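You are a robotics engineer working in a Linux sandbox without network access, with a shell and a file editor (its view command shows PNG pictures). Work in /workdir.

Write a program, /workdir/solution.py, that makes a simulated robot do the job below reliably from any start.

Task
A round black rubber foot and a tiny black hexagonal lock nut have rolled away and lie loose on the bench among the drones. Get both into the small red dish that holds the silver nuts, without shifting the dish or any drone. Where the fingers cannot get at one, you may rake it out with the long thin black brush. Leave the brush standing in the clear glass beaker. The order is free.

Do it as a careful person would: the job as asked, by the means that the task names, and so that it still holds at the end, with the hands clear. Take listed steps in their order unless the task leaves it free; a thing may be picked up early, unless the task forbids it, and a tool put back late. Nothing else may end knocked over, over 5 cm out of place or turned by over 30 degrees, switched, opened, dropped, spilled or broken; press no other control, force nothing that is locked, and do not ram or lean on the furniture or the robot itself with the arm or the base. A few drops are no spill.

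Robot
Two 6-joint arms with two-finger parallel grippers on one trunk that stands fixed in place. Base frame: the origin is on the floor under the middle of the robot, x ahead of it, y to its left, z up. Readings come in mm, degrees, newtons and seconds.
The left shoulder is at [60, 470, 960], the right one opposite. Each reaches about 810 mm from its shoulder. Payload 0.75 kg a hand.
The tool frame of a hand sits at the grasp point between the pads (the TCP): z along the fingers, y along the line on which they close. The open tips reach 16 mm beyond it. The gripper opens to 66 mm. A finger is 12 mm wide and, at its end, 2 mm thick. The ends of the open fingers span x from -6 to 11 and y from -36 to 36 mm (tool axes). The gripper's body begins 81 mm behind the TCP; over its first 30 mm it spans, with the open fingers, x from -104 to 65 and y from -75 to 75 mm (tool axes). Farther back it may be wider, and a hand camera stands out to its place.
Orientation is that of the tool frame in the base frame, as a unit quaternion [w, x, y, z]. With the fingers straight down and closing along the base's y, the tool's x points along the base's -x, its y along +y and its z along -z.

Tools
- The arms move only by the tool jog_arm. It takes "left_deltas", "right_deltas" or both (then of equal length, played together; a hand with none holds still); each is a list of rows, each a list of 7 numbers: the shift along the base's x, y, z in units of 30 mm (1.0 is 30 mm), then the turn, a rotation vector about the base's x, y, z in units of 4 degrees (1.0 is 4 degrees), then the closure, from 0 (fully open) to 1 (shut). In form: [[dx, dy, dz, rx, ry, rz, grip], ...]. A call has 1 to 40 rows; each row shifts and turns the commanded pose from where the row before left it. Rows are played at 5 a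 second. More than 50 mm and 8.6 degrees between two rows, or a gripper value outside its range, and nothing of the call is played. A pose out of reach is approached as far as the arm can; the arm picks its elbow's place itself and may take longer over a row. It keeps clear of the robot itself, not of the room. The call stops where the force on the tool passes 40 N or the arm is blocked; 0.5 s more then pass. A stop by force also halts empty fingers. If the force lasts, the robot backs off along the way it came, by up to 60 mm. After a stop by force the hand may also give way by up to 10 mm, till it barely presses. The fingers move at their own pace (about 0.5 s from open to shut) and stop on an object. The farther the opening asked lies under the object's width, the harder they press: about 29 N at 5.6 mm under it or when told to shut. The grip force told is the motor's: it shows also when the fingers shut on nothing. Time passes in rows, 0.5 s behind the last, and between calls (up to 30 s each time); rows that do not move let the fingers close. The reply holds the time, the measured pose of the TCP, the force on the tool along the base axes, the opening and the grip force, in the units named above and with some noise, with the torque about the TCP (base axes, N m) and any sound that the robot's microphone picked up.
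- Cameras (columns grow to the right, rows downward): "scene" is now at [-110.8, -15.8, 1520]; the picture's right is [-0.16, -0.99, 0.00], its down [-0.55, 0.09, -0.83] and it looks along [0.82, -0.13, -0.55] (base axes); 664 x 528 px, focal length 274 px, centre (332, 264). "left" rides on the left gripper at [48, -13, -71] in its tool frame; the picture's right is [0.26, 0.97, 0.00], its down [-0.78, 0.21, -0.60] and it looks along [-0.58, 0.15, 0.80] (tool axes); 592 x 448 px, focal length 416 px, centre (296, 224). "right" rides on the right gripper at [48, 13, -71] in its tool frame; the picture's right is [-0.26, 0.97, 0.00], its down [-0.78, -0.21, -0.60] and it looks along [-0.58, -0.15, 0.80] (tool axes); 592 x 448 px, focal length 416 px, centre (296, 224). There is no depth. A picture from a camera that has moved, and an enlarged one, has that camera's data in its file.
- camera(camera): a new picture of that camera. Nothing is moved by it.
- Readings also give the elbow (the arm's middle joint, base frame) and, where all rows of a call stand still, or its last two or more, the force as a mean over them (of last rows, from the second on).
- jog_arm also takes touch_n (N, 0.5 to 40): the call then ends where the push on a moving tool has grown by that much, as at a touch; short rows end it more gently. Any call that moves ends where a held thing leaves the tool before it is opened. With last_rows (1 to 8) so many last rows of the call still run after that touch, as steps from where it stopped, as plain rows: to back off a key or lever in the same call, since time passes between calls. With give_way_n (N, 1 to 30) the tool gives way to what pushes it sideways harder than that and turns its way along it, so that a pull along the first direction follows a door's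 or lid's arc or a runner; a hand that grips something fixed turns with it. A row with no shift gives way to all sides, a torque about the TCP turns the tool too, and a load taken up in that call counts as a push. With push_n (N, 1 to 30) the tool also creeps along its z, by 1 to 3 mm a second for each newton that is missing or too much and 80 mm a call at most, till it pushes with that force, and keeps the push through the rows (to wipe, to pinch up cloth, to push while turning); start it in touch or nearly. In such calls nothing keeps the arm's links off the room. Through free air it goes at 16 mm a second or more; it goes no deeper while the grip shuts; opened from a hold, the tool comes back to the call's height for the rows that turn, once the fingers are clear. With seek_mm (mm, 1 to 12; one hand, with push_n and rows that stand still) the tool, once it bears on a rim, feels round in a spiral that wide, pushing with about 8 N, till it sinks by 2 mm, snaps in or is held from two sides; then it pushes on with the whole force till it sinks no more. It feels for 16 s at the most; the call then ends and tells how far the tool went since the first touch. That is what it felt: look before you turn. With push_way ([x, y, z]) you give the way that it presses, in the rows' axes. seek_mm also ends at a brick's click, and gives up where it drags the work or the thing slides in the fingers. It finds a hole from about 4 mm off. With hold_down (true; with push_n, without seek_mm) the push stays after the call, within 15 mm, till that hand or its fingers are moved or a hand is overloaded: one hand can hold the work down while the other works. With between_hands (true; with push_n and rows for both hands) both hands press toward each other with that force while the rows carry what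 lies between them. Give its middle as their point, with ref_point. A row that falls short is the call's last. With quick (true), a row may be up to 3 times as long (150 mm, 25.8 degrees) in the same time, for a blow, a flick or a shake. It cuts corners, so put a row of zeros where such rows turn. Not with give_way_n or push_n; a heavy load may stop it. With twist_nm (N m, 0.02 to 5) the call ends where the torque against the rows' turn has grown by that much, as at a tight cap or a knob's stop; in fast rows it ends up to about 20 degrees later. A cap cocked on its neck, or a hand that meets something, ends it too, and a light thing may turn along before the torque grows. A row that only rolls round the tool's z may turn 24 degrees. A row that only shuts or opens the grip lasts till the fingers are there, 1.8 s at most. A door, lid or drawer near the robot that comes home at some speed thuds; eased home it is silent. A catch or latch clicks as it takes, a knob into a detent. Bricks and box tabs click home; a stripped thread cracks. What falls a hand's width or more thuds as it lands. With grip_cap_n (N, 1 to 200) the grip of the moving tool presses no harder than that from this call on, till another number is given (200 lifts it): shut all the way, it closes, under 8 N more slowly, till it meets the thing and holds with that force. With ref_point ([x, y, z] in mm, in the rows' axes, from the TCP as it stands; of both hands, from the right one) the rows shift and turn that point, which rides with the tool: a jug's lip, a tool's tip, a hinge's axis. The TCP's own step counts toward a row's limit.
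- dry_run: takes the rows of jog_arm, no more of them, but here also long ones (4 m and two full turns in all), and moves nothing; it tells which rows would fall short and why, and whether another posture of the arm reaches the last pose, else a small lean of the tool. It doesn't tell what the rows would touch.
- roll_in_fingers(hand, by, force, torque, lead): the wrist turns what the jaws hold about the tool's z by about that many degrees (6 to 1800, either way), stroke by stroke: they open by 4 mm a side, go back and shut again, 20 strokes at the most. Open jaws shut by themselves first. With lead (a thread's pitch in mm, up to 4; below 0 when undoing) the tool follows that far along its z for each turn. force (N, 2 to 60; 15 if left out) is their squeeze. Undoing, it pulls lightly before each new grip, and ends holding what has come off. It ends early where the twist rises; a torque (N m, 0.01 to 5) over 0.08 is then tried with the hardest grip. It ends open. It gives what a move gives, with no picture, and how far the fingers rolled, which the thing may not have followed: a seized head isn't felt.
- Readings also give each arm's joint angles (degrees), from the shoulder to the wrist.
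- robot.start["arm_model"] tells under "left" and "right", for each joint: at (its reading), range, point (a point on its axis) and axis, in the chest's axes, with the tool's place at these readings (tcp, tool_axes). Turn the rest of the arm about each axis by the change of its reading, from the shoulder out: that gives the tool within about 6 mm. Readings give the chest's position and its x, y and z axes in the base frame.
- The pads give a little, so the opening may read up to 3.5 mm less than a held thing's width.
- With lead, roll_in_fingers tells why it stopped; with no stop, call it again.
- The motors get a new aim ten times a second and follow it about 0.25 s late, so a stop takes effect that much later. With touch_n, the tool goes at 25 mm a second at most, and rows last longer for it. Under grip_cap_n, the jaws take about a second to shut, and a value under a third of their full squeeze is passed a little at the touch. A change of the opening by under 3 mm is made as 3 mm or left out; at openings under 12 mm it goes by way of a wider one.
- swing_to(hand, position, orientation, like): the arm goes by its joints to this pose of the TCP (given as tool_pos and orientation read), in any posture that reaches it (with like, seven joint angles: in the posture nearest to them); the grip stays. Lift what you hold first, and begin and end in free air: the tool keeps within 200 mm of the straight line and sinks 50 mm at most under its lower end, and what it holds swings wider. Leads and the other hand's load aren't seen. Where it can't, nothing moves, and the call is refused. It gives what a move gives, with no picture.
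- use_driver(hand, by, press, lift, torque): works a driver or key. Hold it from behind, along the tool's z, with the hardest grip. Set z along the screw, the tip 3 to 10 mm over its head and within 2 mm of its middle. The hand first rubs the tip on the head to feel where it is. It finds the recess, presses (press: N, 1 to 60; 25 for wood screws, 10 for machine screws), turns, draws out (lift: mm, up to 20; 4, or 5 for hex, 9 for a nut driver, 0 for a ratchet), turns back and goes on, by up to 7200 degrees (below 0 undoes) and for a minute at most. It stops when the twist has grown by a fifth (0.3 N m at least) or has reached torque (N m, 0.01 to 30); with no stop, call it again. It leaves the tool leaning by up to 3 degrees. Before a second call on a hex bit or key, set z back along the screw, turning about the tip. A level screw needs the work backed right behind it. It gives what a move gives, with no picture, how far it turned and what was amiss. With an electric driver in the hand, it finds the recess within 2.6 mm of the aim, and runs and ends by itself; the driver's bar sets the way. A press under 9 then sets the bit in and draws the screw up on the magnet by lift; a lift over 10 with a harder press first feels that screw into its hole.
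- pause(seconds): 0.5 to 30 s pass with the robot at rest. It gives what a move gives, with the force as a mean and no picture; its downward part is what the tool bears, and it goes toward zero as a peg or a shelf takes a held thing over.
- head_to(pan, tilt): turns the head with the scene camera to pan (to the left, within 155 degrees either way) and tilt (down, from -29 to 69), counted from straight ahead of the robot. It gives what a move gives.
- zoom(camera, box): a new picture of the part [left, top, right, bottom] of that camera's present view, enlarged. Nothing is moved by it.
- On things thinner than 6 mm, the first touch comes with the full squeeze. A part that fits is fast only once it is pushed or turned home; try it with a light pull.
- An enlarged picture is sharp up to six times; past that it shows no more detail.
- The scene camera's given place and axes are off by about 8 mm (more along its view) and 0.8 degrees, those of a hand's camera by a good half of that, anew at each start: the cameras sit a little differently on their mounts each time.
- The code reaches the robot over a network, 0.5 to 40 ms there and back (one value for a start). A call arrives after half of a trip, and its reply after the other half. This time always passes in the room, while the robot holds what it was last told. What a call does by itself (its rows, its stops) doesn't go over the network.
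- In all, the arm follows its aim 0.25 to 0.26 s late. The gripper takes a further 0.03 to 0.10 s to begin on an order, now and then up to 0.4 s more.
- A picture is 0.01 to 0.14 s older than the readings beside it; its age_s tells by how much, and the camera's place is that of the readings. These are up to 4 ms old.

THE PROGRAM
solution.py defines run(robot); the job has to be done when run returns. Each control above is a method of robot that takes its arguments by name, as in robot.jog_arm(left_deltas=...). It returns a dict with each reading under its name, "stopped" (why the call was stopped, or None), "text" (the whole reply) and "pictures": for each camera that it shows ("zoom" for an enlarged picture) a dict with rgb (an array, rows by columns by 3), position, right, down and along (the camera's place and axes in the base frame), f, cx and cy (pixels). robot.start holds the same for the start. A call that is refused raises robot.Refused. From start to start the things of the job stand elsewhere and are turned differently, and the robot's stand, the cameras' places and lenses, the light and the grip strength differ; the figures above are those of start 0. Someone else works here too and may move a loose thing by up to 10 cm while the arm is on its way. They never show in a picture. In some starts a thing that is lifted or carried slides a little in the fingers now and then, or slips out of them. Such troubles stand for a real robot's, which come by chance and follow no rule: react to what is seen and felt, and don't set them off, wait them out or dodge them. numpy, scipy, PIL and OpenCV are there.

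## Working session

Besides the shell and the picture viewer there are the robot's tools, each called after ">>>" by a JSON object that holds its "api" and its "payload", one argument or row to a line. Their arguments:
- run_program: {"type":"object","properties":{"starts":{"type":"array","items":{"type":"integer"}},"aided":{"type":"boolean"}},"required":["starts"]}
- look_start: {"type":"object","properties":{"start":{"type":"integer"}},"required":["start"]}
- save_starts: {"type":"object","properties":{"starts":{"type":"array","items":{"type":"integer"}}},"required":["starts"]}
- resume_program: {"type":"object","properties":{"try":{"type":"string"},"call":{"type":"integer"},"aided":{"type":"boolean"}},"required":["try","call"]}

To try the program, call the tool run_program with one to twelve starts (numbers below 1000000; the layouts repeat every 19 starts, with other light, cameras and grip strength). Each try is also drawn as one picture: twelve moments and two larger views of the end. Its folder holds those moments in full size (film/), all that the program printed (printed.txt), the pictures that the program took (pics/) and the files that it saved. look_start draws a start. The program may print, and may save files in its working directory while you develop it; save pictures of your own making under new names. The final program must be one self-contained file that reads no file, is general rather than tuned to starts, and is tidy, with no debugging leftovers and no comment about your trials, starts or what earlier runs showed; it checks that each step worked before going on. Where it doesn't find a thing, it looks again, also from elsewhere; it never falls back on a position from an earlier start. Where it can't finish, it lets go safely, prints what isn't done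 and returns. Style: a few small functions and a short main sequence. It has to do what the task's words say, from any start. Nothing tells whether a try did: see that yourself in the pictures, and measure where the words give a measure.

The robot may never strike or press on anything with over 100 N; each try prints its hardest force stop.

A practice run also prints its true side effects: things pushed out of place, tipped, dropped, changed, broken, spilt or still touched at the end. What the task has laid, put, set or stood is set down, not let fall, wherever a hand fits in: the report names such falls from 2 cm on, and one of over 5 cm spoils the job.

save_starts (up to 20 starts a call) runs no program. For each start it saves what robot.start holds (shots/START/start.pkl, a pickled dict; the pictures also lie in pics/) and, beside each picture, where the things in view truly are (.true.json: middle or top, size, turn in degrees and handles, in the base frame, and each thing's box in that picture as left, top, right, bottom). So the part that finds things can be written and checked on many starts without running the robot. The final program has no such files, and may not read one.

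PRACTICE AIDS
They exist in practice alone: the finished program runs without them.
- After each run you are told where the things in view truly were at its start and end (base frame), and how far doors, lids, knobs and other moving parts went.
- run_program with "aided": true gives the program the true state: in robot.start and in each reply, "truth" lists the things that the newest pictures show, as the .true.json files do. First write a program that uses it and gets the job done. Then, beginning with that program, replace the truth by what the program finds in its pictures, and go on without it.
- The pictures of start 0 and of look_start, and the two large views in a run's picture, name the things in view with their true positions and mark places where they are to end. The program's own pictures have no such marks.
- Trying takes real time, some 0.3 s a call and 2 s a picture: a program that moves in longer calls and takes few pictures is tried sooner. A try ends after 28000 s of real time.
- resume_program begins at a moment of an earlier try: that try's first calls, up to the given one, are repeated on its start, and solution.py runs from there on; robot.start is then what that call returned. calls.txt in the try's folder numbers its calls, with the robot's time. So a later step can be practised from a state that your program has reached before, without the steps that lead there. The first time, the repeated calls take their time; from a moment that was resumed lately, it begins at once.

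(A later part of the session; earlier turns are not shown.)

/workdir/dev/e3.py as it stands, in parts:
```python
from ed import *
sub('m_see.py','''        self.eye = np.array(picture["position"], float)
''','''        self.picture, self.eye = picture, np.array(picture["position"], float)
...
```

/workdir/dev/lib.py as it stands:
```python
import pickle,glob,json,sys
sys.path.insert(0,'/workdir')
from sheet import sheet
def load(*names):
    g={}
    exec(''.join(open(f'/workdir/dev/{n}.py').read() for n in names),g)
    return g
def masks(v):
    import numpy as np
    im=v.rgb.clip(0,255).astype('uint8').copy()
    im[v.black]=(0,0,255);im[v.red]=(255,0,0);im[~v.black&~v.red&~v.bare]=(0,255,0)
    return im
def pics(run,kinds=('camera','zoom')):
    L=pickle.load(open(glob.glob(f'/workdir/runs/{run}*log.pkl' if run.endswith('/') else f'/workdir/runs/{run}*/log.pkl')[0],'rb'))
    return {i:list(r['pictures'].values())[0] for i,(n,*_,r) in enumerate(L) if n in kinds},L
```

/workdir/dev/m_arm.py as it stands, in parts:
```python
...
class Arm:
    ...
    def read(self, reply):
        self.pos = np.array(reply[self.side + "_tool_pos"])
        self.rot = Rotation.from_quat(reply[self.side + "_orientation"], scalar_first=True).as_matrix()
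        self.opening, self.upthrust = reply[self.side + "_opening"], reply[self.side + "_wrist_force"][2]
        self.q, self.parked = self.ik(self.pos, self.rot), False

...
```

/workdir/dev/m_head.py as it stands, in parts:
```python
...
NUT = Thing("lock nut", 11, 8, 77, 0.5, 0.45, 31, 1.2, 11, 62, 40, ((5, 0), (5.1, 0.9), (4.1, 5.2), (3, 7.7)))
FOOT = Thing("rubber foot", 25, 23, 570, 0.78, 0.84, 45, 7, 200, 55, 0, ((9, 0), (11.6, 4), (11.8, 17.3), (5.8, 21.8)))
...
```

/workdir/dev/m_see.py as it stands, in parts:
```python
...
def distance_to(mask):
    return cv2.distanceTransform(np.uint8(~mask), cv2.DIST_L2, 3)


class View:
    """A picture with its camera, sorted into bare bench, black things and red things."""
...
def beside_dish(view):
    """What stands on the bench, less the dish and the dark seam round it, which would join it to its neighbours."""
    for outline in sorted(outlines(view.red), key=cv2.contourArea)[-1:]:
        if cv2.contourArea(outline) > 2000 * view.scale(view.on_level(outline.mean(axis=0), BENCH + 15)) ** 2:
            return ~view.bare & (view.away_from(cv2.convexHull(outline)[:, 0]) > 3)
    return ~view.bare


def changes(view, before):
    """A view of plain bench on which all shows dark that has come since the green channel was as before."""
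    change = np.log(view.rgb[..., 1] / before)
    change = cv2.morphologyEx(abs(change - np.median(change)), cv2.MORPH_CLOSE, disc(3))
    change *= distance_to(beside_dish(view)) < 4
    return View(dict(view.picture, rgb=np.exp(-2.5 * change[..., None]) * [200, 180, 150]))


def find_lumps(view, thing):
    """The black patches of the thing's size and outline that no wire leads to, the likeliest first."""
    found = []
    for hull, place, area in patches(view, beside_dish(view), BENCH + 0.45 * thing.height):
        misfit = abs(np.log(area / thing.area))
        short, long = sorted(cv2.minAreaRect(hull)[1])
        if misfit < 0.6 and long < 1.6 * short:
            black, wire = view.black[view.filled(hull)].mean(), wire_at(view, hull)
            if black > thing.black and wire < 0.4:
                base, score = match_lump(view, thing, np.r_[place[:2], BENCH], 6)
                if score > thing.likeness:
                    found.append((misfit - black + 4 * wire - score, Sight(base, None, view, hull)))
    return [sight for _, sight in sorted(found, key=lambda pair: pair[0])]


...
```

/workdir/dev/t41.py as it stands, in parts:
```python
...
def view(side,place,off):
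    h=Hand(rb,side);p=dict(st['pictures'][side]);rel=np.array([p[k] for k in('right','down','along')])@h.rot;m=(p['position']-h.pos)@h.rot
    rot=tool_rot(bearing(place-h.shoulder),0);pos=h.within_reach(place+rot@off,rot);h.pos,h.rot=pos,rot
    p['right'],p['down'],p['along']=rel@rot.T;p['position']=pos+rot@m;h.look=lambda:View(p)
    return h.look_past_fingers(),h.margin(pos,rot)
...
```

```bash
cd /workdir; cat dev/m_arm.py
```

```text
# ---------------------------------------------------------------- moving


class Arm:
    """One arm, steered joint by joint so that sag and friction can be allowed for."""

    def __init__(self, robot, side):
        self.robot, self.side = robot, side
        model = robot.start["arm_model"][side]
        shoulder, elbow, wrist = np.array(model["point"])[[1, 3, 5]]
        self.shoulder = shoulder + robot.start["chest position"]
        links = np.diff([shoulder, elbow, wrist, model["tcp"]], axis=0)
        self.upper, self.fore, self.hand = np.linalg.norm(links, axis=1)
        self.crook = model["at"][3] - np.degrees(np.arccos(links[0] @ links[1] / self.upper / self.fore))
        self.sag, self.way, self.grip = SAG, np.zeros(6), 0.0
        self.read(robot.start)
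        self.aim = self.pos, self.rot

    def fk(self, q):
        fore = turn("ZY", [q[0], q[1] + q[2]])
        rot = fore @ turn("ZYZ", q[3:])
        elbow = self.shoulder + self.upper * turn("ZY", [q[0], q[1] + self.crook])[:, 2]
        return elbow + self.fore * fore[:, 2] + self.hand * rot[:, 2], rot

    def ik(self, pos, rot):
        x, y, z = pos - self.hand * rot[:, 2] - self.shoulder
        cos = (x * x + y * y + z * z - self.upper ** 2 - self.fore ** 2) / (2 * self.upper * self.fore)
        bend = np.arccos(np.clip(cos, -1, 1))
        rise = np.arctan2(self.fore * np.sin(bend), self.upper + self.fore * np.cos(bend))
        q = np.degrees([np.arctan2(y, x), np.arctan2(np.hypot(x, y), z) - rise, bend]) + [0, -self.crook, self.crook]
        wrist = Rotation.from_matrix(turn("ZY", [q[0], q[1] + q[2]]).T @ rot)
        return np.r_[q, wrist.as_euler("ZYZ", degrees=True)]

    def margin(self, pos, rot):
        """Degrees left to the nearest joint limit at this pose."""
        q = self.ik(pos, rot)
        return min((q - JOINT_LOW).min(), (JOINT_HIGH - q).min())

    def strain(self, pos, rot):
        """A cost for stretching the arm, whose friction then reads as a force near the one that stops it."""
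        return max(0, 58 - self.ik(pos, rot)[2]) / 2

    def within_reach(self, pos, rot):
        """pos, drawn in toward the shoulder as far as the arm needs."""
        for part in np.linspace(0, 0.5, 51):
            nearer = pos + (self.shoulder - pos) * [part, part, 0]
            if self.ik(nearer, rot)[2] >= JOINT_LOW[2]:
                break
        return nearer

    def read(self, reply):
        self.pos = np.array(reply[self.side + "_tool_pos"])
        self.rot = Rotation.from_quat(reply[self.side + "_orientation"], scalar_first=True).as_matrix()
        self.opening, self.upthrust = reply[self.side + "_opening"], reply[self.side + "_wrist_force"][2]
        self.q, self.parked = self.ik(self.pos, self.rot), False

    def play(self, rows, **options):
        for first in range(0, len(rows), 40):
            reply = self.robot.jog_arm(**{self.side + "_deltas": rows[first:first + 40]}, **options)
            self.read(reply)
            if reply["stopped"]:
                self.aim = self.pos, self.rot
                raise Trouble(reply["stopped"])

    def follow(self, path, free=True):
        """Play a list of joint postures, each aimed ahead by what the joints will trail."""
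        before, rows = self.q, []
        for q in path:
            self.way = np.where(abs(q - before) > 0.06, np.sign(q - before), self.way)
            pos, rot = self.fk(q + self.sag + FRICTION * self.way)
            spin = Rotation.from_matrix(rot @ self.aim[1].T).as_rotvec(degrees=True)
            step = np.r_[(pos - self.aim[0]) / 30, spin / 4]
            parts = int(max(np.linalg.norm(step[:3]) / 1.6, np.linalg.norm(step[3:]) / 2.1)) + 1
            rows += [[*(step / parts).tolist(), self.grip]] * parts
            self.aim, before = (pos, rot), q
        self.play(rows + [[0] * 6 + [self.grip]])
        if free:
            self.sag = self.sag + 0.4 * np.clip(path[-1] - self.q, -1, 1)

    def travel(self, pos, rot):
        """Go through free air, all joints in step."""
        goal = self.ik(pos, rot)
        count = int(max(abs(goal - self.q).max() / 6, np.linalg.norm(pos - self.pos) / 30)) + 2
        self.follow(np.linspace(self.q, goal, count + 1)[1:])

    def line(self, pos, rot, step=15, free=True):
        """Go in a straight line; free is false where the tool may touch something."""
        if self.ik(pos, rot)[2] < 20:
            raise Trouble(f"the {self.side} arm cannot reach there")
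        spin = Rotation.from_matrix(rot @ self.rot.T).as_rotvec()
        count = int(max(np.linalg.norm(pos - self.pos) / step, np.degrees(np.linalg.norm(spin)) / 5)) + 1
        path = [self.ik(self.pos + (pos - self.pos) * part, Rotation.from_rotvec(spin * part).as_matrix() @ self.rot)
                for part in np.arange(1, count + 1) / count]
        self.follow(path, free)

    def nudge(self, up):
        self.aim = self.aim[0] + up * UP, self.aim[1]
        self.play([[0, 0, float(up) / 30, 0, 0, 0, self.grip], [0] * 6 + [self.grip]])

    def lower_to(self, pos, rot):
        """Settle over pos and come straight down, so that the joints' friction holds no surprise at the end."""
        for _ in range(4):
            self.line(pos + 12 * UP, rot, 10)
            if np.linalg.norm((pos - self.pos)[:2]) < 1.5:
                break
        self.line(pos + 5 * UP, rot, 3, free=False)
        for _ in range(2):
            if self.pos[2] > pos[2] + 0.5 and self.upthrust < TOUCH:
                self.nudge(max(pos[2] - self.pos[2], -6))

    def touch_down(self):
        """Sink in short steps till something holds the tool up, then ease off."""
        start = self.pos[2]
        for height in start - np.arange(2, 61, 2):
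            before = self.pos[2]
            self.nudge(-2)
            if self.pos[2] > max(height + 2.5, before - 1.4) and self.upthrust > TOUCH:
                return self.nudge(self.pos[2] - height)
            if self.pos[2] < start - 36:
                break
        raise Trouble("nothing was felt below the tool")

    def open_to(self, width, **options):
        self.grip = 1 - float(width) / FULL_OPEN
        self.play([[0] * 6 + [self.grip]] * 2, **options)

    def park(self):
        """Lift the hand out of the head camera's view; the closing swing sets the motors' aim to a known pose."""
        pos, rot = self.shoulder + [200, -0.08 * self.shoulder[1], 270], tool_rot(0, 15)
        self.travel(pos, rot)
        quat = Rotation.from_matrix(rot).as_quat(scalar_first=True)
        self.read(self.robot.swing_to(hand=self.side, position=pos.tolist(), orientation=quat.tolist()))
        self.aim, self.sag, self.parked = (pos, rot), SAG, True


class Hand(Arm):
    """An arm with its camera and what it holds."""

    def __init__(self, robot, side):
        super().__init__(robot, side)
        told = (robot.start["pictures"][side]["position"] - self.pos) @ self.rot
        self.mounts = told + np.array([grid([0, 0], 18, 18, z, 0.5) for z in range(-15, 16, 3)]) @ turn("y", 30)
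        self.evidence = np.zeros(self.mounts.shape[:3])
        self.load = None

    def look(self):
        """A picture, its camera moved to where the fingertips in all pictures so far show that it truly sits."""
        view = View(self.robot.camera(camera=self.side)["pictures"][self.side])
        if self.load is None:
            tips = finger_edges(self.opening) @ self.rot.T
            self.evidence += [edge_scores(view, tips, view.eye - layer @ self.rot.T) for layer in self.mounts]
        view.eye = self.pos + self.rot @ self.mounts.reshape(-1, 3)[self.evidence.argmax()]
        return view

    def look_past_fingers(self):
        """A picture with the open fingers left out."""
        view, corners = self.look(), finger_edges(self.opening)[1].reshape(2, -1, 3)[:, [0, 14, 27]]
        (left, right), (width, height) = view.project(self.pos + corners @ self.rot.T), view.size
        free = np.vstack([[0, 0], [0, left[0, 1] + 30], left, [left[2, 0], height],
                          [right[2, 0] + 60, height], right[::-1], [width, right[0, 1] - 10], [width, 0]])
        return view.keep(view.filled(free))

    def look_down_at(self, place):
        rot = tool_rot(bearing(place - self.shoulder), 0)
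        self.travel(self.within_reach(place + rot @ [75, 0, -260], rot), rot)
        return self.look_past_fingers()

    def tip_height(self):
        return self.pos[2] + (finger_points(self.opening) @ self.rot[2]).min()

    def holds(self):
        return self.load is not None and self.opening > 2

    def grasp(self, thing):
        if thing is not BRUSH:
            self.open_to(0, grip_cap_n=6)                   # gently at first, so that it settles between the pads
        for _ in range(TRIES):
            self.open_to(0, grip_cap_n=thing.squeeze)
            if self.opening < thing.width + 1:
                break
            self.nudge(1.5)                                 # a light squeeze stalls where the tips rub the bench
        if not 0.55 * thing.width < self.opening < 1.15 * thing.width + 3:
            raise Trouble(f"the fingers missed the {thing.name}")

    def check_hold(self):
        if not self.holds():
            raise Trouble(f"the {self.load.thing.name} slipped")

    def let_go(self, wider):
        self.load = None
        self.open_to(min(self.opening + wider, FULL_OPEN))

    def put_back(self):
        """Set what is held down where it was taken."""
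        thing, pos, rot, _ = self.load
        self.line(np.r_[self.pos[:2], max(self.pos[2], pos[2] + thing.lift)], self.rot)
        self.travel(pos + thing.lift * UP, rot)
        self.line(pos + 10 * UP, rot)
        self.touch_down()

    def withdraw(self):
        """Put back whatever is still held and park with open fingers. Tells whether the hand got there."""
        for _ in range(TRIES):
            try:
                if self.holds():
                    self.put_back()
                if self.grip == 1:
                    self.let_go(12)
                if not self.parked:
                    above = np.r_[self.pos[:2] - 30 * self.rot[:2, 2], max(self.pos[2], RIM + 70)]
                    self.line(self.within_reach(above, self.rot), self.rot, 25)
                    self.grip = 0.0
                    self.park()
                return True
            except (Trouble, self.robot.Refused) as trouble:
                print("Trouble:", trouble)
        self.let_go(12)
        return False
```

```bash
cd /workdir; cat dev/m_job.py
```

```text
# ---------------------------------------------------------------- planning


class Bench:
    """What the cameras have shown of the bench."""

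    def __init__(self, robot):
        self.robot, self.misses, self.tried, self.backdrop = robot, [], [], None
        self.lifted, self.released, self.placed = set(), set(), set()
        robot.head_to(pan=0, tilt=47)
        self.survey()
        self.backdrop = self.view.rgb[..., 1].copy()        # the first picture without the things of the job
        for sights in filter(None, self.sights.values()):
            hole = np.uint8(self.view.away_from(sights[0].outline) < 5)
            self.backdrop = cv2.inpaint(self.backdrop, hole, 3, cv2.INPAINT_NS)

    def survey(self):
        """Look anew with the head camera; both hands are parked. A thing may have come to lie on something dark."""
        self.whole, self.view = head_view(self.robot)
        self.beaker, self.dish, self.contents, self.sights = None, None, [], {thing: [] for thing in THINGS}
        self.add("scene", self.whole, self.view)
        for thing in THINGS:
            if self.backdrop is not None and not self.shows(thing):
                for sight in filter(self.untried, find(changes(self.view, self.backdrop), thing)):
                    self.sights[thing].append(sight._replace(view=self.view))

    def add(self, camera, whole, view):
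        """Take from this view what is not yet known; whole is the camera's picture that the view shows a part of."""
        for thing in THINGS:
            self.sights[thing] += filter(self.untried, find(view, thing))
        gone = {thing for thing in self.lifted if thing in self.released or not self.sights[thing]}
        if (beaker := find_beaker(view, [500, 150], 230, 400)) is not None:
            if brush_stands(view, beaker):
                self.placed |= gone & {BRUSH}
            if self.beaker is None:
                self.beaker = beaker
        if (dish := find_dish(view)) and dish.seen > 240:
            contents = dish_contents(close_up(self.robot, camera, whole, dish.middle, 150), dish)
            inside = {thing for thing, _ in contents}
            if FOOT in inside and NUT not in self.released:     # the foot's shadow can look like the nut
                inside.discard(NUT)
            self.placed |= gone & inside
            if self.dish is None:
                self.dish, self.contents = dish._replace(middle=view.slid(dish.middle, BENCH)), contents

    def untried(self, sight):
        """False where the same sight from the same viewpoint has led to nothing before."""
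        return all(np.linalg.norm(sight.place - miss.place) > 8 or np.linalg.norm(sight.view.eye - miss.view.eye) > 30
                   for miss in self.misses)

    def repeats(self, place, rot):
        """A cost for coming to a place at much the same turn of the hand as in earlier goes."""
        return sum(5 for there, was in self.tried
                   if np.linalg.norm(place - there) < 15 and np.linalg.norm(rot - was) < 0.4)

    def shows(self, thing):
        """Whether the thing is at its goal, or both it and its goal are in sight."""
        goal = self.beaker if thing is BRUSH else self.dish
        return thing in self.placed or bool(self.sights[thing]) and goal is not None

    def search(self, hands, thing):
        """Look from above with the hands' cameras till the thing and its goal are known."""
        for hand in hands:
            places = [np.array([x, y * np.sign(hand.shoulder[1]), BENCH]) for x, y in LOOKOUTS]
            for place in ([self.dish.middle] if self.dish else []) + places:
                view = hand.look_down_at(place)
                self.add(hand.side, view, view)
                if self.shows(thing):
                    return hand.park()
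            hand.park()
        self.misses = []
        raise Trouble(f"the {thing.name} or its goal is nowhere in sight")

    def obstacles(self, view, place, outline=None):
        """Points on the beaker and on what else stands round this place."""
        points = [clutter(view, place, outline)]
        if self.beaker is not None:
            top = 80 if BRUSH in self.placed else 1
            points += [circle(BEAKER_RADIUS + 3) + self.beaker + up * UP for up in range(-90, top, 6)]
        return KDTree(np.vstack(points))


def grasp_pose(thing, place, rot):
    """Where the TCP belongs so that the ends of the pads lie on the thing."""
    tilt = tilt_of(rot)
    ahead = {NUT: tilt ** 2 / 125 + 0.5, FOOT: tilt / 5, BRUSH: NECK}[thing]        # tilted pads bear on their heels
    pos = place - rot @ [2.5, 0, 12 if thing is FOOT else 14] + ahead * turn("z", heading_of(rot))[:, 0]
    return np.r_[pos[:2], place[2] + thing.hover - (finger_points(thing.opening) @ rot[2]).min()]


def first_look(thing, place, rot):
    """A pose on the way in to a grasp, looking down steeply, where the fingers are still higher than the beaker."""
    rot = rot @ turn("y", 15 if thing is BRUSH else 0)
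    pos, way = grasp_pose(thing, place, rot), rot @ BACK
    return pos + way * max(130, (RIM + 45 - pos[2]) / way[2]), rot


def upright(rot, heading):
    """The turn of a hand that took the lying brush at rot, once the brush's end points down."""
    return turn("ZY", [heading + 180, 90]) @ turn("z", -heading_of(rot)) @ rot


def crowding(obstacles, pos, rot, opening):
    """A cost for the room that the hand lacks on its way in to this pose; the last millimetres count threefold."""
    points = hand_points(opening) @ rot.T + pos
    way = [points + back * rot @ BACK for back in (0, 15, 30, 45, 70, 100)]
    room = min(obstacles.query(way, distance_upper_bound=20)[0].min(), 20)
    return 20 - room + 2 * max(0, 6 - room)


def cheapest(plans, complaint):
    """Of plans that each begin with their cost, the best one."""
    if not plans:
        raise Missing(complaint)
    return min(plans, key=lambda plan: plan[0])[1:]


def plan_lump(hands, bench, thing, sight):
    """The hand and turn that take the nut or the foot steeply and with room, and from which the dish is reached."""
    place, obstacles, plans = sight.place, bench.obstacles(sight.view, sight.place, sight.outline), []
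    for hand, tilt in product(hands, range(0, 46, 5)):
        outward = bearing(bench.dish.middle - hand.shoulder)
        poses = [(bench.dish.middle + 30 * UP, tool_rot(outward, tilt + more)) for more in range(0, thing.roll + 1, 5)]
        strains = [hand.strain(*pose) for pose in poses if hand.margin(*pose) > 5]
        for swing in range(-90, 91, 10) if strains else []:
            rot = tool_rot(bearing(place - hand.shoulder) + swing, tilt)
            pos = grasp_pose(thing, place, rot)
            if min(hand.margin(pos, rot), hand.margin(*first_look(thing, place, rot))) > 4:
                cost = crowding(obstacles, pos, rot, thing.opening) + abs(swing) / 20 + tilt / 3
                plans.append((cost + hand.strain(pos, rot) + min(strains) / 2 + bench.repeats(place, rot), hand, rot))
    return cheapest(plans, f"no hand reaches both the {thing.name} and the dish")


def plan_twist(hand, bench, sight, rot):
    """The roomier turn of the hand that brings the pads from the nut's corners to its flats; None if both are tight."""
    obstacles, best, least = bench.obstacles(sight.view, sight.place, sight.outline), None, TIGHT
    for twisted in turn("z", -25) @ rot, turn("z", 25) @ rot:
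        pos = grasp_pose(NUT, sight.place, twisted)
        if hand.margin(pos, twisted) > 2 and (cost := crowding(obstacles, pos, twisted, 24)) < least:
            best, least = twisted, cost
    return best


def free_spots(bench, thing):
    """The roomiest spots in the dish's frame, and the room there; the nut leaves the best one to the foot."""
    spots = grid([0, 0], 26, 20, 0).reshape(-1, 3)
    room = (DISH_CORE + 8.5 - abs(spots))[:, :2].min(axis=1)
    for other, spot in bench.contents:
        room = np.minimum(room, np.linalg.norm(spots - spot, axis=1) - other.width / 2)
    if thing is NUT and FOOT not in bench.placed:
        room = np.minimum(room, np.linalg.norm(spots - spots[room.argmax()], axis=1) - FOOT.width / 2 - 1)
    best = np.argsort(-room)[:1 if thing is FOOT else 150]
    return spots[best], room[best] - thing.width / 2


def plan_spot(hand, bench, shift):
    """The spot in the dish's frame and the turn of the hand that keep clear of what lies in and around the dish."""
    (thing, _, picked, base), dish, plans = hand.load, bench.dish, []
    spots, room = free_spots(bench, thing)
    inside = KDTree(np.vstack([dish_wall()] + [circle(other.width / 2 - 1, 18) + spot + up * UP for other, spot
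                                               in bench.contents for up in range(4, other.height + 3, 3)]))
    around = bench.obstacles(bench.view, dish.middle)
    for more, swing in product(range(0, thing.roll + 21, 5), range(-60, 61, 5)):
        rot = tool_rot(bearing(dish.middle - hand.shoulder) + swing, tilt_of(picked) + more)
        fingers = (finger_points(hand.opening + 6) - base) @ rot.T @ dish.rot
        clear = inside.query(spots[:, None] + 2 * UP + fingers, distance_upper_bound=9)[0].min(axis=1)
        score = np.minimum(clear, 8) + 2 * np.minimum(room, 6)
        pos = dish.middle + dish.rot @ spots[score.argmax()] - rot @ base
        if hand.margin(pos + shift + 30 * UP, rot) > 3:
            cost = crowding(around, pos, rot, hand.opening) / 2 + abs(swing) / 30 + more * thing.width / 60
            plans.append((cost + hand.strain(pos + shift, rot) - score.max(), spots[score.argmax()], rot))
    return cheapest(plans, "the dish is out of reach")


def plan_brush(hands, bench, sight):
    """The hand and turn that take the brush next to its head, and the heading at which it goes into the beaker."""
    place, obstacles, plans = sight.place, bench.obstacles(sight.view, sight.place, sight.outline), []
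    for hand, tilt, lean in product(hands, (20, 25, 30, 35), (0, -8, 8, -16, 16)):
        rot = turn("ZXY", [sight.heading, lean, 180 - tilt])
        pos = grasp_pose(BRUSH, place, rot)
        poses = first_look(BRUSH, place, rot), (pos, rot), (pos + BRUSH.lift * UP, rot)
        if min(hand.margin(*pose) for pose in poses) < 3:
            continue
        cost = crowding(obstacles, pos, rot, BRUSH.opening) + hand.strain(pos, rot)
        cost += abs(tilt - 30) / 5 + abs(lean) / 3 + bench.repeats(place, rot)
        for swing in range(-80, 81, 10):
            inward = bearing(bench.beaker - hand.shoulder) + swing
            low, high = ((bench.beaker + up * UP, upright(rot, inward)) for up in (10, 130))
            if min(hand.margin(*low), hand.margin(*high)) > 5:
                hides = max(0, 50 - abs(inward - bearing(bench.beaker - bench.view.eye)))
                plans.append((cost + hand.strain(*high) + abs(swing) / 20 + hides / 5, hand, rot, inward))
    return cheapest(plans, "no hand reaches both the brush and the beaker")


# ---------------------------------------------------------------- the steps


def sight_near(view, thing, place, within):
    """The likeliest sight of the thing near this place in a picture of the hand's camera, or None."""
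    return next((sight for sight in find(view, thing, slack=45) if np.linalg.norm(sight.place - place) < within), None)


def locate(view, thing, place):
    """The thing's place in the first picture that the hand's camera takes of it."""
    if sight := sight_near(view, thing, place, 60):
        return sight.place
    for within in () if thing is BRUSH else (18, 35):       # its edges also show where it touches a neighbour
        base, score = match_lump(view, thing, place, within)
        hull = lump_hull(view, thing, base)
        if score - wire_at(view, hull) > 0.55 and view.black[view.filled(hull)].mean() > thing.black:
            return base
    raise Missing(f"the {thing.name} is not where it was seen")


def track(view, thing, place, rot):
    """The thing's place from close by, and the hand's turn, which is set along the brush."""
    sight = sight_near(view, thing, place, 30)
    if thing is not BRUSH:                                  # its edges also show where it merges with a shadow
        start = view.slid(sight.place, place[2]) if sight else place
        place, score = match_lump(view, thing, start, 4 + 0.6 * thing.width, penalty=0)
        if score > 0.45:
            return place, rot
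    elif sight:
        return sight.place, turn("z", sight.heading - heading_of(rot)) @ rot
    raise Trouble(f"the {thing.name} is no longer before the fingers")


def close_in(hand, thing, place, rot):
    """Come down round the thing by sight till the fingers feel the bench. Gives its place and the hand's turn."""
    pos, steep = first_look(thing, place, rot)
    hand.travel(np.r_[pos[:2], max(pos[2], RIM + 100)], steep)
    hand.line(pos, steep, 25)
    view = hand.look_past_fingers()
    place, rot = track(view, thing, locate(view, thing, place), rot)
    hand.grip = 1 - thing.opening / FULL_OPEN
    hand.line(grasp_pose(thing, place, rot) + 45 * rot @ BACK, rot)
    view = hand.look_past_fingers()
    place, rot = track(view, thing, place, rot)
    hand.lower_to(grasp_pose(thing, place, rot) + (8 - thing.hover) * UP, rot)
    hand.touch_down()
    if abs(hand.tip_height() - BENCH) > 16:
        raise Trouble("the fingers met something other than the bench")
    return view.slid(place, hand.tip_height()), rot


def centre(hand, thing, place, rot):
    """Set the open fingers evenly round the thing, just off the bench. Gives its place."""
    for moves in range(TRIES + 1):
        if thing is not BRUSH:
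            place, _ = track(hand.look(), thing, place, rot)
        pos = grasp_pose(thing, place, rot)
        if moves == TRIES or moves and np.linalg.norm(pos - hand.pos) < 1 + thing.width / 10:
            return place
        hand.line(hand.pos + 8 * UP, rot, 4, free=False)
        hand.lower_to(pos, rot)


def pick(hand, bench, thing, sight, rot):
    """Grip the thing and lift it. Gives how far from the place of the sight the arm found it."""
    bench.tried.append((sight.place, rot))
    found, rot = close_in(hand, thing, sight.place, rot)
    found = centre(hand, thing, found, rot)
    hand.grasp(thing)
    by_corners = thing is NUT and hand.opening > ACROSS_FLATS       # held so, it may snap round and fall
    if by_corners and (twisted := plan_twist(hand, bench, sight, rot)) is not None:
        hand.let_go(14)
        found, rot = centre(hand, thing, found, twisted), twisted
        hand.grasp(thing)
    hand.load = Load(thing, hand.pos, hand.rot, (found - hand.pos) @ hand.rot * [1, 0, 1])
    hand.line(hand.pos + thing.lift * UP, rot)
    hand.check_hold()
    bench.lifted.add(thing)
    return found - sight.place


def sight_dish(hand, pos, rot, middle, yaw, within):
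    """The dish's middle as the hand's camera shows it from pos or, failing that, from beside pos."""
    for aside in 0, 25, -25:
        hand.line(pos + aside * rot[:, 1], rot, 20)
        hand.check_hold()
        dish = fit_dish(hand.look(), middle, yaw)
        if dish.seen > 100 and np.linalg.norm(dish.middle - middle) < within:
            held = hand.pos + hand.rot @ hand.load.base
            return held + (dish.middle - held) @ dish.rot @ turn("z", -yaw)     # a turned dish means a turned hand
    raise Trouble("the dish is not where it was seen")


def put_in_dish(hand, bench, shift):
    """Carry the held thing to a free spot, aim by the dish's outline and set it down."""
    spot, rot = plan_spot(hand, bench, shift)
    middle, yaw = bench.dish.middle + shift, bearing(bench.dish.rot[:, 0])
    rise = max(5, SPARE.height + 5 - hand.load.thing.hover)     # a fingertip on a silver nut would drag the dish
    offset = turn("z", yaw) @ spot + rise * UP - rot @ hand.load.base
    for height, within in (75, 55), (42, 15):
        back = 30 * rot[:, 0] + (height - 30 * rot[2, 0]) / rot[2, 2] * rot[:, 2]
        middle = sight_dish(hand, middle + offset + back, rot, middle, yaw, within)
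    hand.line(middle + offset + 36 * UP, rot, 12)
    hand.check_hold()
    hand.lower_to(middle + offset, rot)
    hand.let_go(5 + hand.load.thing.width / 8)
    hand.line(hand.pos + 40 * UP, rot, 8)


def aim_brush(hand, bench, tip, rot, shift):
    """Steer the brush's end (tip, in the tool frame) by the head camera. Gives the rim's middle as the arm reckons."""
    beaker, offset = bench.beaker, 25 * UP + clear_sight(bench.view, bench.beaker + 25 * UP)
    hand.travel(beaker + offset + shift + 10 * UP - rot @ tip, rot)
    for _ in range(TRIES + 1):
        hand.line(beaker + offset + shift - rot @ tip, rot)
        hand.check_hold()
        end, view = hand.pos + hand.rot @ tip, close_up(hand.robot, "scene", bench.whole, beaker, 190)
        beaker, seen = find_beaker(view, beaker, 120, 120), brush_end(view, bench.view, end - shift)
        if beaker is None or seen is None:
            break
        shift = end - seen
        if np.linalg.norm((beaker + offset - seen)[:2]) < 8:
            return beaker + shift
    raise Trouble("the brush cannot be aimed at the beaker")


def put_in_beaker(hand, bench, inward, shift):
    """Turn the brush upright, lower it to the beaker's floor and lean it toward the rim before letting go."""
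    _, _, picked, base = hand.load
    tip = base + (HANDLE * turn("z", heading_of(picked))[:, 0] + 6 * UP) @ picked * [1, 0, 1]
    rot = upright(picked, inward)
    mouth = aim_brush(hand, bench, tip, rot, shift)
    for up in 25, BENCH + 17 - RIM:
        hand.line(mouth + up * UP - rot @ tip, rot, 10)
    hand.touch_down()
    rot = turn("ZYZ", [inward, 12, -inward]) @ rot
    hand.line(hand.pos + hand.rot @ tip - rot @ tip, rot, 4, free=False)
    hand.let_go(16)
    hand.line(hand.pos - 60 * rot[:, 2], rot, 10)


def bring(hands, bench, thing):
    """One go at bringing the thing to its goal."""
    if not bench.shows(thing):
        bench.search(hands if thing is BRUSH else hands[::-1], thing)
    if thing in bench.placed:
        return
    sight = bench.sights[thing][0]
    try:
        if thing is BRUSH:
            hand, rot, inward = plan_brush(hands, bench, sight)
        else:
            hand, rot = plan_lump(hands, bench, thing, sight)
        shift = pick(hand, bench, thing, sight, rot)
        if thing is BRUSH:
            put_in_beaker(hand, bench, inward, shift)
        else:
            put_in_dish(hand, bench, shift)
        bench.released.add(thing)
    except Missing:
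        bench.misses.append(sight)
        raise


def run(robot):
    hands = [Hand(robot, side) for side in ("left", "right")]
    for hand in hands:
        hand.park()
    bench = Bench(robot)
    for _, thing, _ in product(range(ROUNDS), THINGS, range(TRIES)):
        if thing in bench.placed:
            continue
        try:
            bring(hands, bench, thing)
        except (Trouble, robot.Refused) as trouble:
            print("Trouble:", trouble)
        if not all([hand.withdraw() for hand in hands]):
            break
        bench.survey()
    undone = [thing.name for thing in THINGS if thing not in bench.placed]
    print("Not done: " + ", ".join(undone) if undone else "All done.")
```

```bash
cd /workdir/dev; python - <<'EOF'
import re
s = open('m_see.py').read()
a = s.index('def changes(view, before):')
b = s.index('def find_lumps(view, thing):')
s = s[:a] + '''def changes(view, before):
    """A view of plain bench with only what has darkened the picture since its green channel was as before."""
    ratio = view.rgb[..., 1] / before
    ratio = np.where(distance_to(beside_dish(view)) < 4, np.minimum(ratio / np.median(ratio), 1) ** 2.5, 1)
    return View(dict(view.picture, rgb=ratio[..., None] * [200, 180, 150]))


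''' + s[b:]
open('m_see.py', 'w').write(s)
s = open('m_job.py').read()
old = '''            if FOOT in inside and NUT not in self.released:     # the foot's shadow can look like the nut
                inside.discard(NUT)
'''
new = '''            if NUT not in self.released and (FOOT in inside or camera != "scene"):
                inside.discard(NUT)                         # the foot's shadow or a hand's can look like the nut
'''
assert old in s
s = s.replace(old, new)
open('m_job.py', 'w').write(s)
EOF
cd /workdir; cat dev/m_head.py dev/m_see.py dev/m_arm.py dev/m_job.py > solution.py; awk 'length>120' solution.py; python -c "import ast;ast.parse(open('solution.py').read())"; python -m pyflakes solution.py 2>&1 | head; wc -l solution.py; cat dev/t77.py
```

```text
python3.13: No module named pyflakes
1037 solution.py
from t71 import *
import sys
runs={}
for d in sorted(glob.glob('/workdir/runs/0[34][0-6]_start*')):
    if glob.glob(d+'/pics/007_scene.png') and glob.glob(d+'/pics/011_zoom.png'): runs[d.split('start')[1]]=d.split('/')[-1]
runs['99']='042_start99'
n_=0;same=0
for run in list(runs.values())[int(sys.argv[1])::2]:
    r=Replay(run);b=Bench(r)
    scenes=[int(p.split('/')[-1][:3]) for p in r.files[3:] if 'scene' in p]
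    for n in scenes[1:]:
        r.seek(n);whole,v=head_view(r);c=changes(v,b.backdrop)
        for t in THINGS:
            a=[s.place[:2] for s in find(v,t)];d=[s.place[:2] for s in find(c,t)];n_+=1
            extra=[p for p in d if all(np.linalg.norm(p-q)>6 for q in a)];lost=[p for p in a if all(np.linalg.norm(p-q)>6 for q in d)]
            same+=len(d)-len(extra)
            if extra or lost: print(run,n,t.name,'extra',np.round(extra).tolist(),'lost',np.round(lost).tolist())
print(n_,same)
```

```bash
cd /workdir/dev; sed -n 1,12p t71.py; (timeout 550 python t77.py 0 > /tmp/o0.txt 2>&1 &) ; timeout 550 python t77.py 1 > /tmp/o1.txt 2>&1; sleep 5; cat /tmp/o0.txt /tmp/o1.txt
```

```text
from lib import *
import numpy as np,cv2,json,glob,pickle
np.set_printoptions(suppress=True,precision=1,linewidth=200)
G=load('m_head','m_see','m_arm','m_job');globals().update(G)
def picture(p):
    d=json.load(open(p[:-4]+'.json'));d['rgb']=cv2.imread(p)[:,:,::-1].copy();return d
class Replay:
    def __init__(s,run):
        s.files=sorted(glob.glob(f'/workdir/runs/{run}/pics/*.png'));s.i=3
        s.start=pickle.load(open('/workdir/shots/1/start.pkl','rb'))
    def seek(s,n): s.i=next(i for i,p in enumerate(s.files) if int(p.split('/')[-1][:3])>=n)
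    def nxt(s,**k):
030_start12 166 brush extra [[563.0, 157.0]] lost []
030_start27 137 brush extra [] lost [[390.0, 105.0]]
031_start36 165 brush extra [] lost [[566.0, 398.0]]
031_start38 58 brush extra [] lost [[389.0, 154.0]]
031_start38 110 brush extra [] lost [[389.0, 154.0]]
034_start40 158 brush extra [] lost [[498.0, 278.0]]
032_start44 22 brush extra [] lost [[342.0, 140.0]]
032_start44 72 brush extra [] lost [[342.0, 140.0]]
032_start44 127 brush extra [] lost [[342.0, 140.0]]
032_start46 190 brush extra [[617.0, 134.0]] lost [[535.0, 135.0]]
032_start48 71 brush extra [] lost [[404.0, 135.0]]
032_start48 128 brush extra [] lost [[404.0, 135.0]]
033_start50 189 brush extra [] lost [[497.0, 173.0]]
042_start54 159 brush extra [] lost [[551.0, 123.0]]
033_start56 203 brush extra [] lost [[567.0, 320.0]]
035_start62 60 brush extra [] lost [[402.0, 211.0]]
035_start62 101 brush extra [] lost [[402.0, 211.0]]
034_start66 60 brush extra [] lost [[419.0, 154.0]]
034_start66 109 brush extra [] lost [[419.0, 154.0]]
034_start66 124 brush extra [] lost [[474.0, 237.0]]
035_start68 57 brush extra [] lost [[424.0, 108.0]]
035_start68 110 brush extra [] lost [[424.0, 108.0]]
035_start78 163 brush extra [[575.0, 292.0]] lost []
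036_start80 58 lock nut extra [] lost [[700.0, 272.0]]
036_start80 110 lock nut extra [] lost [[700.0, 271.0]]
036_start84 169 brush extra [] lost [[632.0, 125.0]]
042_start92 180 brush extra [] lost [[465.0, 144.0]]
042_start94 192 brush extra [] lost [[581.0, 335.0]]
045_start100 61 brush extra [] lost [[400.0, 186.0]]
045_start100 112 brush extra [] lost [[400.0, 186.0]]
045_start102 22 brush extra [] lost [[397.0, 104.0]]
045_start102 73 brush extra [] lost [[397.0, 104.0]]
045_start102 123 brush extra [] lost [[397.0, 104.0]]
045_start108 59 brush extra [] lost [[350.0, 183.0]]
045_start108 114 brush extra [] lost [[350.0, 183.0]]
046_start114 125 brush extra [] lost [[397.0, 139.0]]
046_start114 173 brush extra [] lost [[397.0, 139.0]]
046_start120 71 lock nut extra [] lost [[425.0, -369.0]]
046_start120 86 lock nut extra [] lost [[425.0, -370.0]]
046_start120 138 lock nut extra [] lost [[424.0, -370.0]]
046_start120 192 lock nut extra [] lost [[425.0, -370.0]]
046_start120 192 brush extra [[668.0, 199.0]] lost []
498 178
030_start17 47 lock nut extra [[390.0, -175.0]] lost []
030_start17 226 brush extra [] lost [[556.0, 348.0]]
032_start43 59 brush extra [] lost [[393.0, 206.0]]
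032_start43 111 brush extra [] lost [[393.0, 206.0]]
042_start63 171 brush extra [[661.0, 231.0]] lost []
034_start65 165 brush extra [] lost [[575.0, 116.0]]
035_start69 163 brush extra [] lost [[575.0, 161.0]]
035_start71 124 brush extra [] lost [[379.0, 49.0]]
036_start73 162 brush extra [] lost [[485.0, 163.0]]
036_start81 22 brush extra [] lost [[377.0, 187.0]]
036_start81 76 brush extra [] lost [[377.0, 187.0]]
036_start81 124 brush extra [] lost [[377.0, 187.0]]
036_start83 63 brush extra [] lost [[388.0, 90.0]]
036_start83 114 brush extra [] lost [[388.0, 90.0]]
041_start93 173 brush extra [] lost [[579.0, 378.0]]
041_start97 186 brush extra [] lost [[586.0, 271.0]]
042_start99 59 lock nut extra [[295.0, -289.0]] lost []
042_start99 118 lock nut extra [[296.0, -289.0]] lost []
042_start99 176 lock nut extra [[295.0, -289.0]] lost [[698.0, 281.0]]
042_start99 190 lock nut extra [[295.0, -289.0]] lost [[699.0, 281.0]]
042_start99 238 lock nut extra [[295.0, -289.0]] lost []
042_start99 292 lock nut extra [[295.0, -289.0]] lost [[698.0, 280.0]]
042_start99 303 lock nut extra [[296.0, -289.0]] lost []
042_start99 357 lock nut extra [[296.0, -289.0]] lost [[698.0, 281.0]]
042_start99 368 lock nut extra [[295.0, -289.0]] lost [[698.0, 280.0]]
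045_start107 181 brush extra [] lost [[529.0, 197.0]]
046_start111 173 brush extra [] lost [[485.0, 160.0]]
501 191
```

>>> {"api": "run_program", "payload": {
  "starts": [122,123,124,125,126,127,128,129,130,131,132,133],
  "aided": false
}}

```text
start 122: the program ran to its end; ended at 197 s after 158 calls; force stops 0; side effects: none; picture: runs/049_start122/film.png
truly, at the start (base frame, mm): rubber foot middle [462.0, -156.0, 911.0], turned -162.0 degrees; nut dish middle [506.0, -3.0, 911.0], turned 67.0 degrees; lock nut middle [410.0, -263.0, 904.0], turned -70.0 degrees; flux brush middle [397.0, 102.0, 906.0], turned -90.0 degrees; lab beaker middle [480.0, 129.0, 947.0], turned 84.0 degrees; propeller nut middle [441.0, -225.0, 938.0], turned -90.0 degrees; long-range drone motor middle [441.0, -225.0, 920.0], turned to 0.0 degrees (shut 0.0, open 360.0); spare nut middle [510.0, -36.0, 906.0], turned 86.0 degrees; screw-on propeller middle [373.0, -475.0, 1000.0], turned -90.0 degrees; cargo drone motor middle [379.0, -486.0, 987.0], turned to -0.0 degrees (shut 0.0, open 360.0); long-range drone middle [535.0, -355.0, 945.0], turned -94.0 degrees; cargo drone tracking ball middle [411.0, -543.0, 1076.0], turned 178.0 degrees; propeller middle [582.0, -191.0, 904.0], turned 157.0 degrees; long-range drone motor middle [412.0, -468.0, 920.0], turned to 0.0 degrees (shut 0.0, open 360.0); calibration key middle [655.0, 613.0, 945.0], slid to -0.0 (shut 0.0, open 2.0)
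truly, at the end (base frame, mm): rubber foot middle [506.0, -17.0, 913.0], turned -112.0 degrees; nut dish middle [506.0, -3.0, 911.0], turned 67.0 degrees; lock nut middle [512.0, 12.0, 906.0], turned 37.0 degrees; flux brush middle [484.0, 104.0, 985.0], turned 125.0 degrees; lab beaker middle [480.0, 129.0, 947.0], turned 83.0 degrees; cargo drone tracking ball middle [412.0, -559.0, 1109.0], turned 178.0 degrees; cargo drone tracking ball middle [411.0, -543.0, 1076.0], turned 178.0 degrees; screw-on propeller middle [373.0, -475.0, 1000.0], turned -90.0 degrees; cargo drone motor middle [379.0, -486.0, 987.0], turned to -0.0 degrees (shut 0.0, open 360.0); propeller nut middle [412.0, -468.0, 938.0], turned -90.0 degrees; long-range drone motor middle [412.0, -468.0, 920.0], turned to 0.0 degrees (shut 0.0, open 360.0); cargo drone middle [489.0, -628.0, 1000.0], turned 178.0 degrees; propeller nut middle [441.0, -225.0, 938.0], turned -90.0 degrees; screw-on propeller middle [585.0, -482.0, 1000.0], turned -90.0 degrees; long-range drone motor middle [441.0, -225.0, 920.0], turned to 0.0 degrees (shut 0.0, open 360.0); cargo drone motor middle [591.0, -493.0, 987.0], turned to -0.0 degrees (shut 0.0, open 360.0)
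truly, parts that move: long-range drone motor turns from 0 (shut) to 360 (open) degrees: 0 at the start, 0 to 0 on the way, 0 at the end; cargo drone motor turns from 0 (shut) to 360 (open) degrees: -0 at the start, -0 to -0 on the way, -0 at the end; long-range drone motor turns from 0 (shut) to 360 (open) degrees: 0 at the start, 0 to 0 on the way, 0 at the end; calibration key slides from 0 (shut) to 2 (open) mm: -0 at the start, -0 to -0 on the way, -0 at the end; cargo drone motor turns from 0 (shut) to 360 (open) degrees: -0 at the start, -0 to -0 on the way, -0 at the end; cargo drone motor turns from 0 (shut) to 360 (open) degrees: -0 at the start, -0 to -0 on the way, -0 at the end; cargo drone motor turns from 0 (shut) to 360 (open) degrees: -0 at the start, -0 to -0 on the way, -0 at the end; long-range drone motor turns from 0 (shut) to 360 (open) degrees: 0 at the start, 0 to 0 on the way, 0 at the end
Trouble: the lock nut is no longer before the fingers
All done.

start 123: the program ran to its end; ended at 184 s after 144 calls; force stops 0; side effects: none; picture: runs/049_start123/film.png
truly, at the start (base frame, mm): rubber foot middle [402.0, -163.0, 911.0], turned -112.0 degrees; nut dish middle [505.0, 6.0, 911.0], turned -29.0 degrees; lock nut middle [410.0, -263.0, 904.0], turned -70.0 degrees; flux brush middle [397.0, 102.0, 906.0], turned -90.0 degrees; lab beaker middle [578.0, 278.0, 947.0], turned -65.0 degrees; propeller nut middle [441.0, -225.0, 938.0], turned -90.0 degrees; long-range drone motor middle [441.0, -225.0, 920.0], turned to 0.0 degrees (shut 0.0, open 360.0); spare nut middle [493.0, 30.0, 906.0], turned -14.0 degrees; spare nut middle [514.0, 20.0, 906.0], turned 20.0 degrees; spare nut middle [533.0,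 6.0, 906.0], turned 6.0 degrees; screw-on propeller middle [373.0, -475.0, 1000.0], turned -90.0 degrees; cargo drone motor middle [379.0, -486.0, 987.0], turned to -0.0 degrees (shut 0.0, open 360.0); long-range drone middle [534.0, -355.0, 945.0], turned -94.0 degrees; propeller middle [581.0, -191.0, 904.0], turned 157.0 degrees; propeller nut middle [411.0, -468.0, 938.0], turned -90.0 degrees
truly, at the end (base frame, mm): rubber foot middle [492.0, 12.0, 913.0], turned -86.0 degrees; nut dish middle [505.0, 6.0, 911.0], turned -29.0 degrees; lock nut middle [521.0, 6.0, 906.0], turned 83.0 degrees; flux brush middle [590.0, 255.0, 972.0], turned 125.0 degrees; lab beaker middle [579.0, 279.0, 947.0], turned -67.0 degrees; cargo drone tracking ball middle [411.0, -559.0, 1109.0], turned 178.0 degrees; cargo drone tracking ball middle [411.0, -543.0, 1076.0], turned 178.0 degrees; screw-on propeller middle [373.0, -475.0, 1000.0], turned -90.0 degrees; cargo drone motor middle [379.0, -486.0, 987.0], turned to -0.0 degrees (shut 0.0, open 360.0); propeller nut middle [411.0, -468.0, 938.0], turned -90.0 degrees; long-range drone motor middle [411.0, -468.0, 920.0], turned to 0.0 degrees (shut 0.0, open 360.0); cargo drone middle [489.0, -628.0, 1000.0], turned 178.0 degrees; propeller nut middle [441.0, -225.0, 938.0], turned -90.0 degrees; screw-on propeller middle [585.0, -482.0, 1000.0], turned -90.0 degrees; cargo drone motor middle [591.0, -493.0, 987.0], turned to -0.0 degrees (shut 0.0, open 360.0); long-range drone motor middle [441.0, -225.0, 920.0], turned to 0.0 degrees (shut 0.0, open 360.0)
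truly, parts that move: long-range drone motor turns from 0 (shut) to 360 (open) degrees: 0 at the start, 0 to 0 on the way, 0 at the end; cargo drone motor turns from 0 (shut) to 360 (open) degrees: -0 at the start, -0 to -0 on the way, -0 at the end; cargo drone motor turns from 0 (shut) to 360 (open) degrees: -0 at the start, -0 to -0 on the way, -0 at the end; long-range drone motor turns from 0 (shut) to 360 (open) degrees: 0 at the start, 0 to 0 on the way, 0 at the end; cargo drone motor turns from 0 (shut) to 360 (open) degrees: -0 at the start, -0 to -0 on the way, -0 at the end; long-range drone motor turns from 0 (shut) to 360 (open) degrees: 0 at the start, 0 to 0 on the way, 0 at the end; long-range drone motor turns from 0 (shut) to 360 (open) degrees: 0 at the start, 0 to 0 on the way, 0 at the end; box clasp turns from 0 (shut) to 120 (open) degrees: 0 at the start, 0 to 0 on the way, 0 at the end
All done.

start 124: the program ran to its end; ended at 228 s after 175 calls; force stops 0; side effects: none; picture: runs/049_start124/film.png
truly, at the start (base frame, mm): rubber foot middle [411.0, -87.0, 911.0], turned -20.0 degrees; nut dish middle [519.0, -6.0, 911.0], turned 76.0 degrees; lock nut middle [410.0, -263.0, 904.0], turned -70.0 degrees; flux brush middle [397.0, 102.0, 906.0], turned -90.0 degrees; lab beaker middle [549.0, 253.0, 947.0], turned 16.0 degrees; propeller nut middle [441.0, -225.0, 938.0], turned -90.0 degrees; long-range drone motor middle [441.0, -225.0, 920.0], turned to 0.0 degrees (shut 0.0, open 360.0); spare nut middle [499.0, -24.0, 906.0], turned 91.0 degrees; spare nut middle [503.0, -1.0, 906.0], turned 125.0 degrees; spare nut middle [511.0, 21.0, 906.0], turned 111.0 degrees; spare nut middle [528.0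, -38.0, 906.0], turned 95.0 degrees; spare nut middle [537.0, -12.0, 906.0], turned 99.0 degrees; spare nut middle [536.0, 11.0, 906.0], turned 82.0 degrees; screw-on propeller middle [373.0, -475.0, 1000.0], turned -90.0 degrees; cargo drone motor middle [379.0, -486.0, 987.0], turned to -0.0 degrees (shut 0.0, open 360.0); long-range drone middle [534.0, -355.0, 945.0], turned -94.0 degrees
truly, at the end (base frame, mm): rubber foot middle [525.0, -17.0, 916.0], turned -1.0 degrees; nut dish middle [520.0, -4.0, 911.0], turned 76.0 degrees; lock nut middle [526.0, 9.0, 906.0], turned 158.0 degrees; flux brush middle [571.0, 241.0, 971.0], turned 151.0 degrees; lab beaker middle [549.0, 253.0, 947.0], turned 16.0 degrees; cargo drone tracking ball middle [411.0, -559.0, 1109.0], turned 178.0 degrees; cargo drone tracking ball middle [411.0, -543.0, 1076.0], turned 178.0 degrees; screw-on propeller middle [373.0, -475.0, 1000.0], turned -90.0 degrees; cargo drone motor middle [379.0, -486.0, 987.0], turned to -0.0 degrees (shut 0.0, open 360.0); propeller nut middle [411.0, -468.0, 938.0], turned -90.0 degrees; long-range drone motor middle [411.0, -468.0, 920.0], turned to 0.0 degrees (shut 0.0, open 360.0); cargo drone middle [489.0, -628.0, 1000.0], turned 178.0 degrees; propeller nut middle [441.0, -225.0, 938.0], turned -90.0 degrees; screw-on propeller middle [585.0, -482.0, 1000.0], turned -90.0 degrees; cargo drone motor middle [591.0, -493.0, 987.0], turned to -0.0 degrees (shut 0.0, open 360.0); long-range drone motor middle [441.0, -225.0, 920.0], turned to 0.0 degrees (shut 0.0, open 360.0)
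truly, parts that move: long-range drone motor turns from 0 (shut) to 360 (open) degrees: 0 at the start, 0 to 0 on the way, 0 at the end; cargo drone motor turns from 0 (shut) to 360 (open) degrees: -0 at the start, -0 to -0 on the way, -0 at the end; cargo drone motor turns from 0 (shut) to 360 (open) degrees: -0 at the start, -0 to -0 on the way, -0 at the end; long-range drone motor turns from 0 (shut) to 360 (open) degrees: 0 at the start, 0 to 0 on the way, 0 at the end; cargo drone motor turns from 0 (shut) to 360 (open) degrees: -0 at the start, -0 to -0 on the way, -0 at the end; long-range drone motor turns from 0 (shut) to 360 (open) degrees: 0 at the start, 0 to 0 on the way, 0 at the end; cargo drone motor turns from 0 (shut) to 360 (open) degrees: -0 at the start, -0 to -0 on the way, -0 at the end; long-range drone motor turns from 0 (shut) to 360 (open) degrees: 0 at the start, 0 to 0 on the way, 0 at the end
Trouble: the lock nut is no longer before the fingers
All done.

start 125: the program ran to its end; ended at 216 s after 175 calls; force stops 0; side effects: none; picture: runs/049_start125/film.png
truly, at the start (base frame, mm): rubber foot middle [487.0, -222.0, 911.0], turned 115.0 degrees; nut dish middle [558.0, -79.0, 911.0], turned 19.0 degrees; lock nut middle [460.0, -313.0, 904.0], turned -70.0 degrees; flux brush middle [447.0, 52.0, 906.0], turned -90.0 degrees; lab beaker middle [614.0, 229.0, 947.0], turned -164.0 degrees; propeller nut middle [491.0, -275.0, 938.0], turned -90.0 degrees; long-range drone motor middle [491.0, -275.0, 920.0], turned to 0.0 degrees (shut 0.0, open 360.0); spare nut middle [537.0, -104.0, 906.0], turned 38.0 degrees; spare nut middle [532.0, -72.0, 906.0], turned 35.0 degrees; spare nut middle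 [553.0, -63.0, 906.0], turned 68.0 degrees; spare nut middle [562.0, -97.0, 906.0], turned 43.0 degrees; spare nut middle [576.0, -58.0, 906.0], turned 55.0 degrees; spare nut middle [582.0, -84.0, 906.0], turned 26.0 degrees
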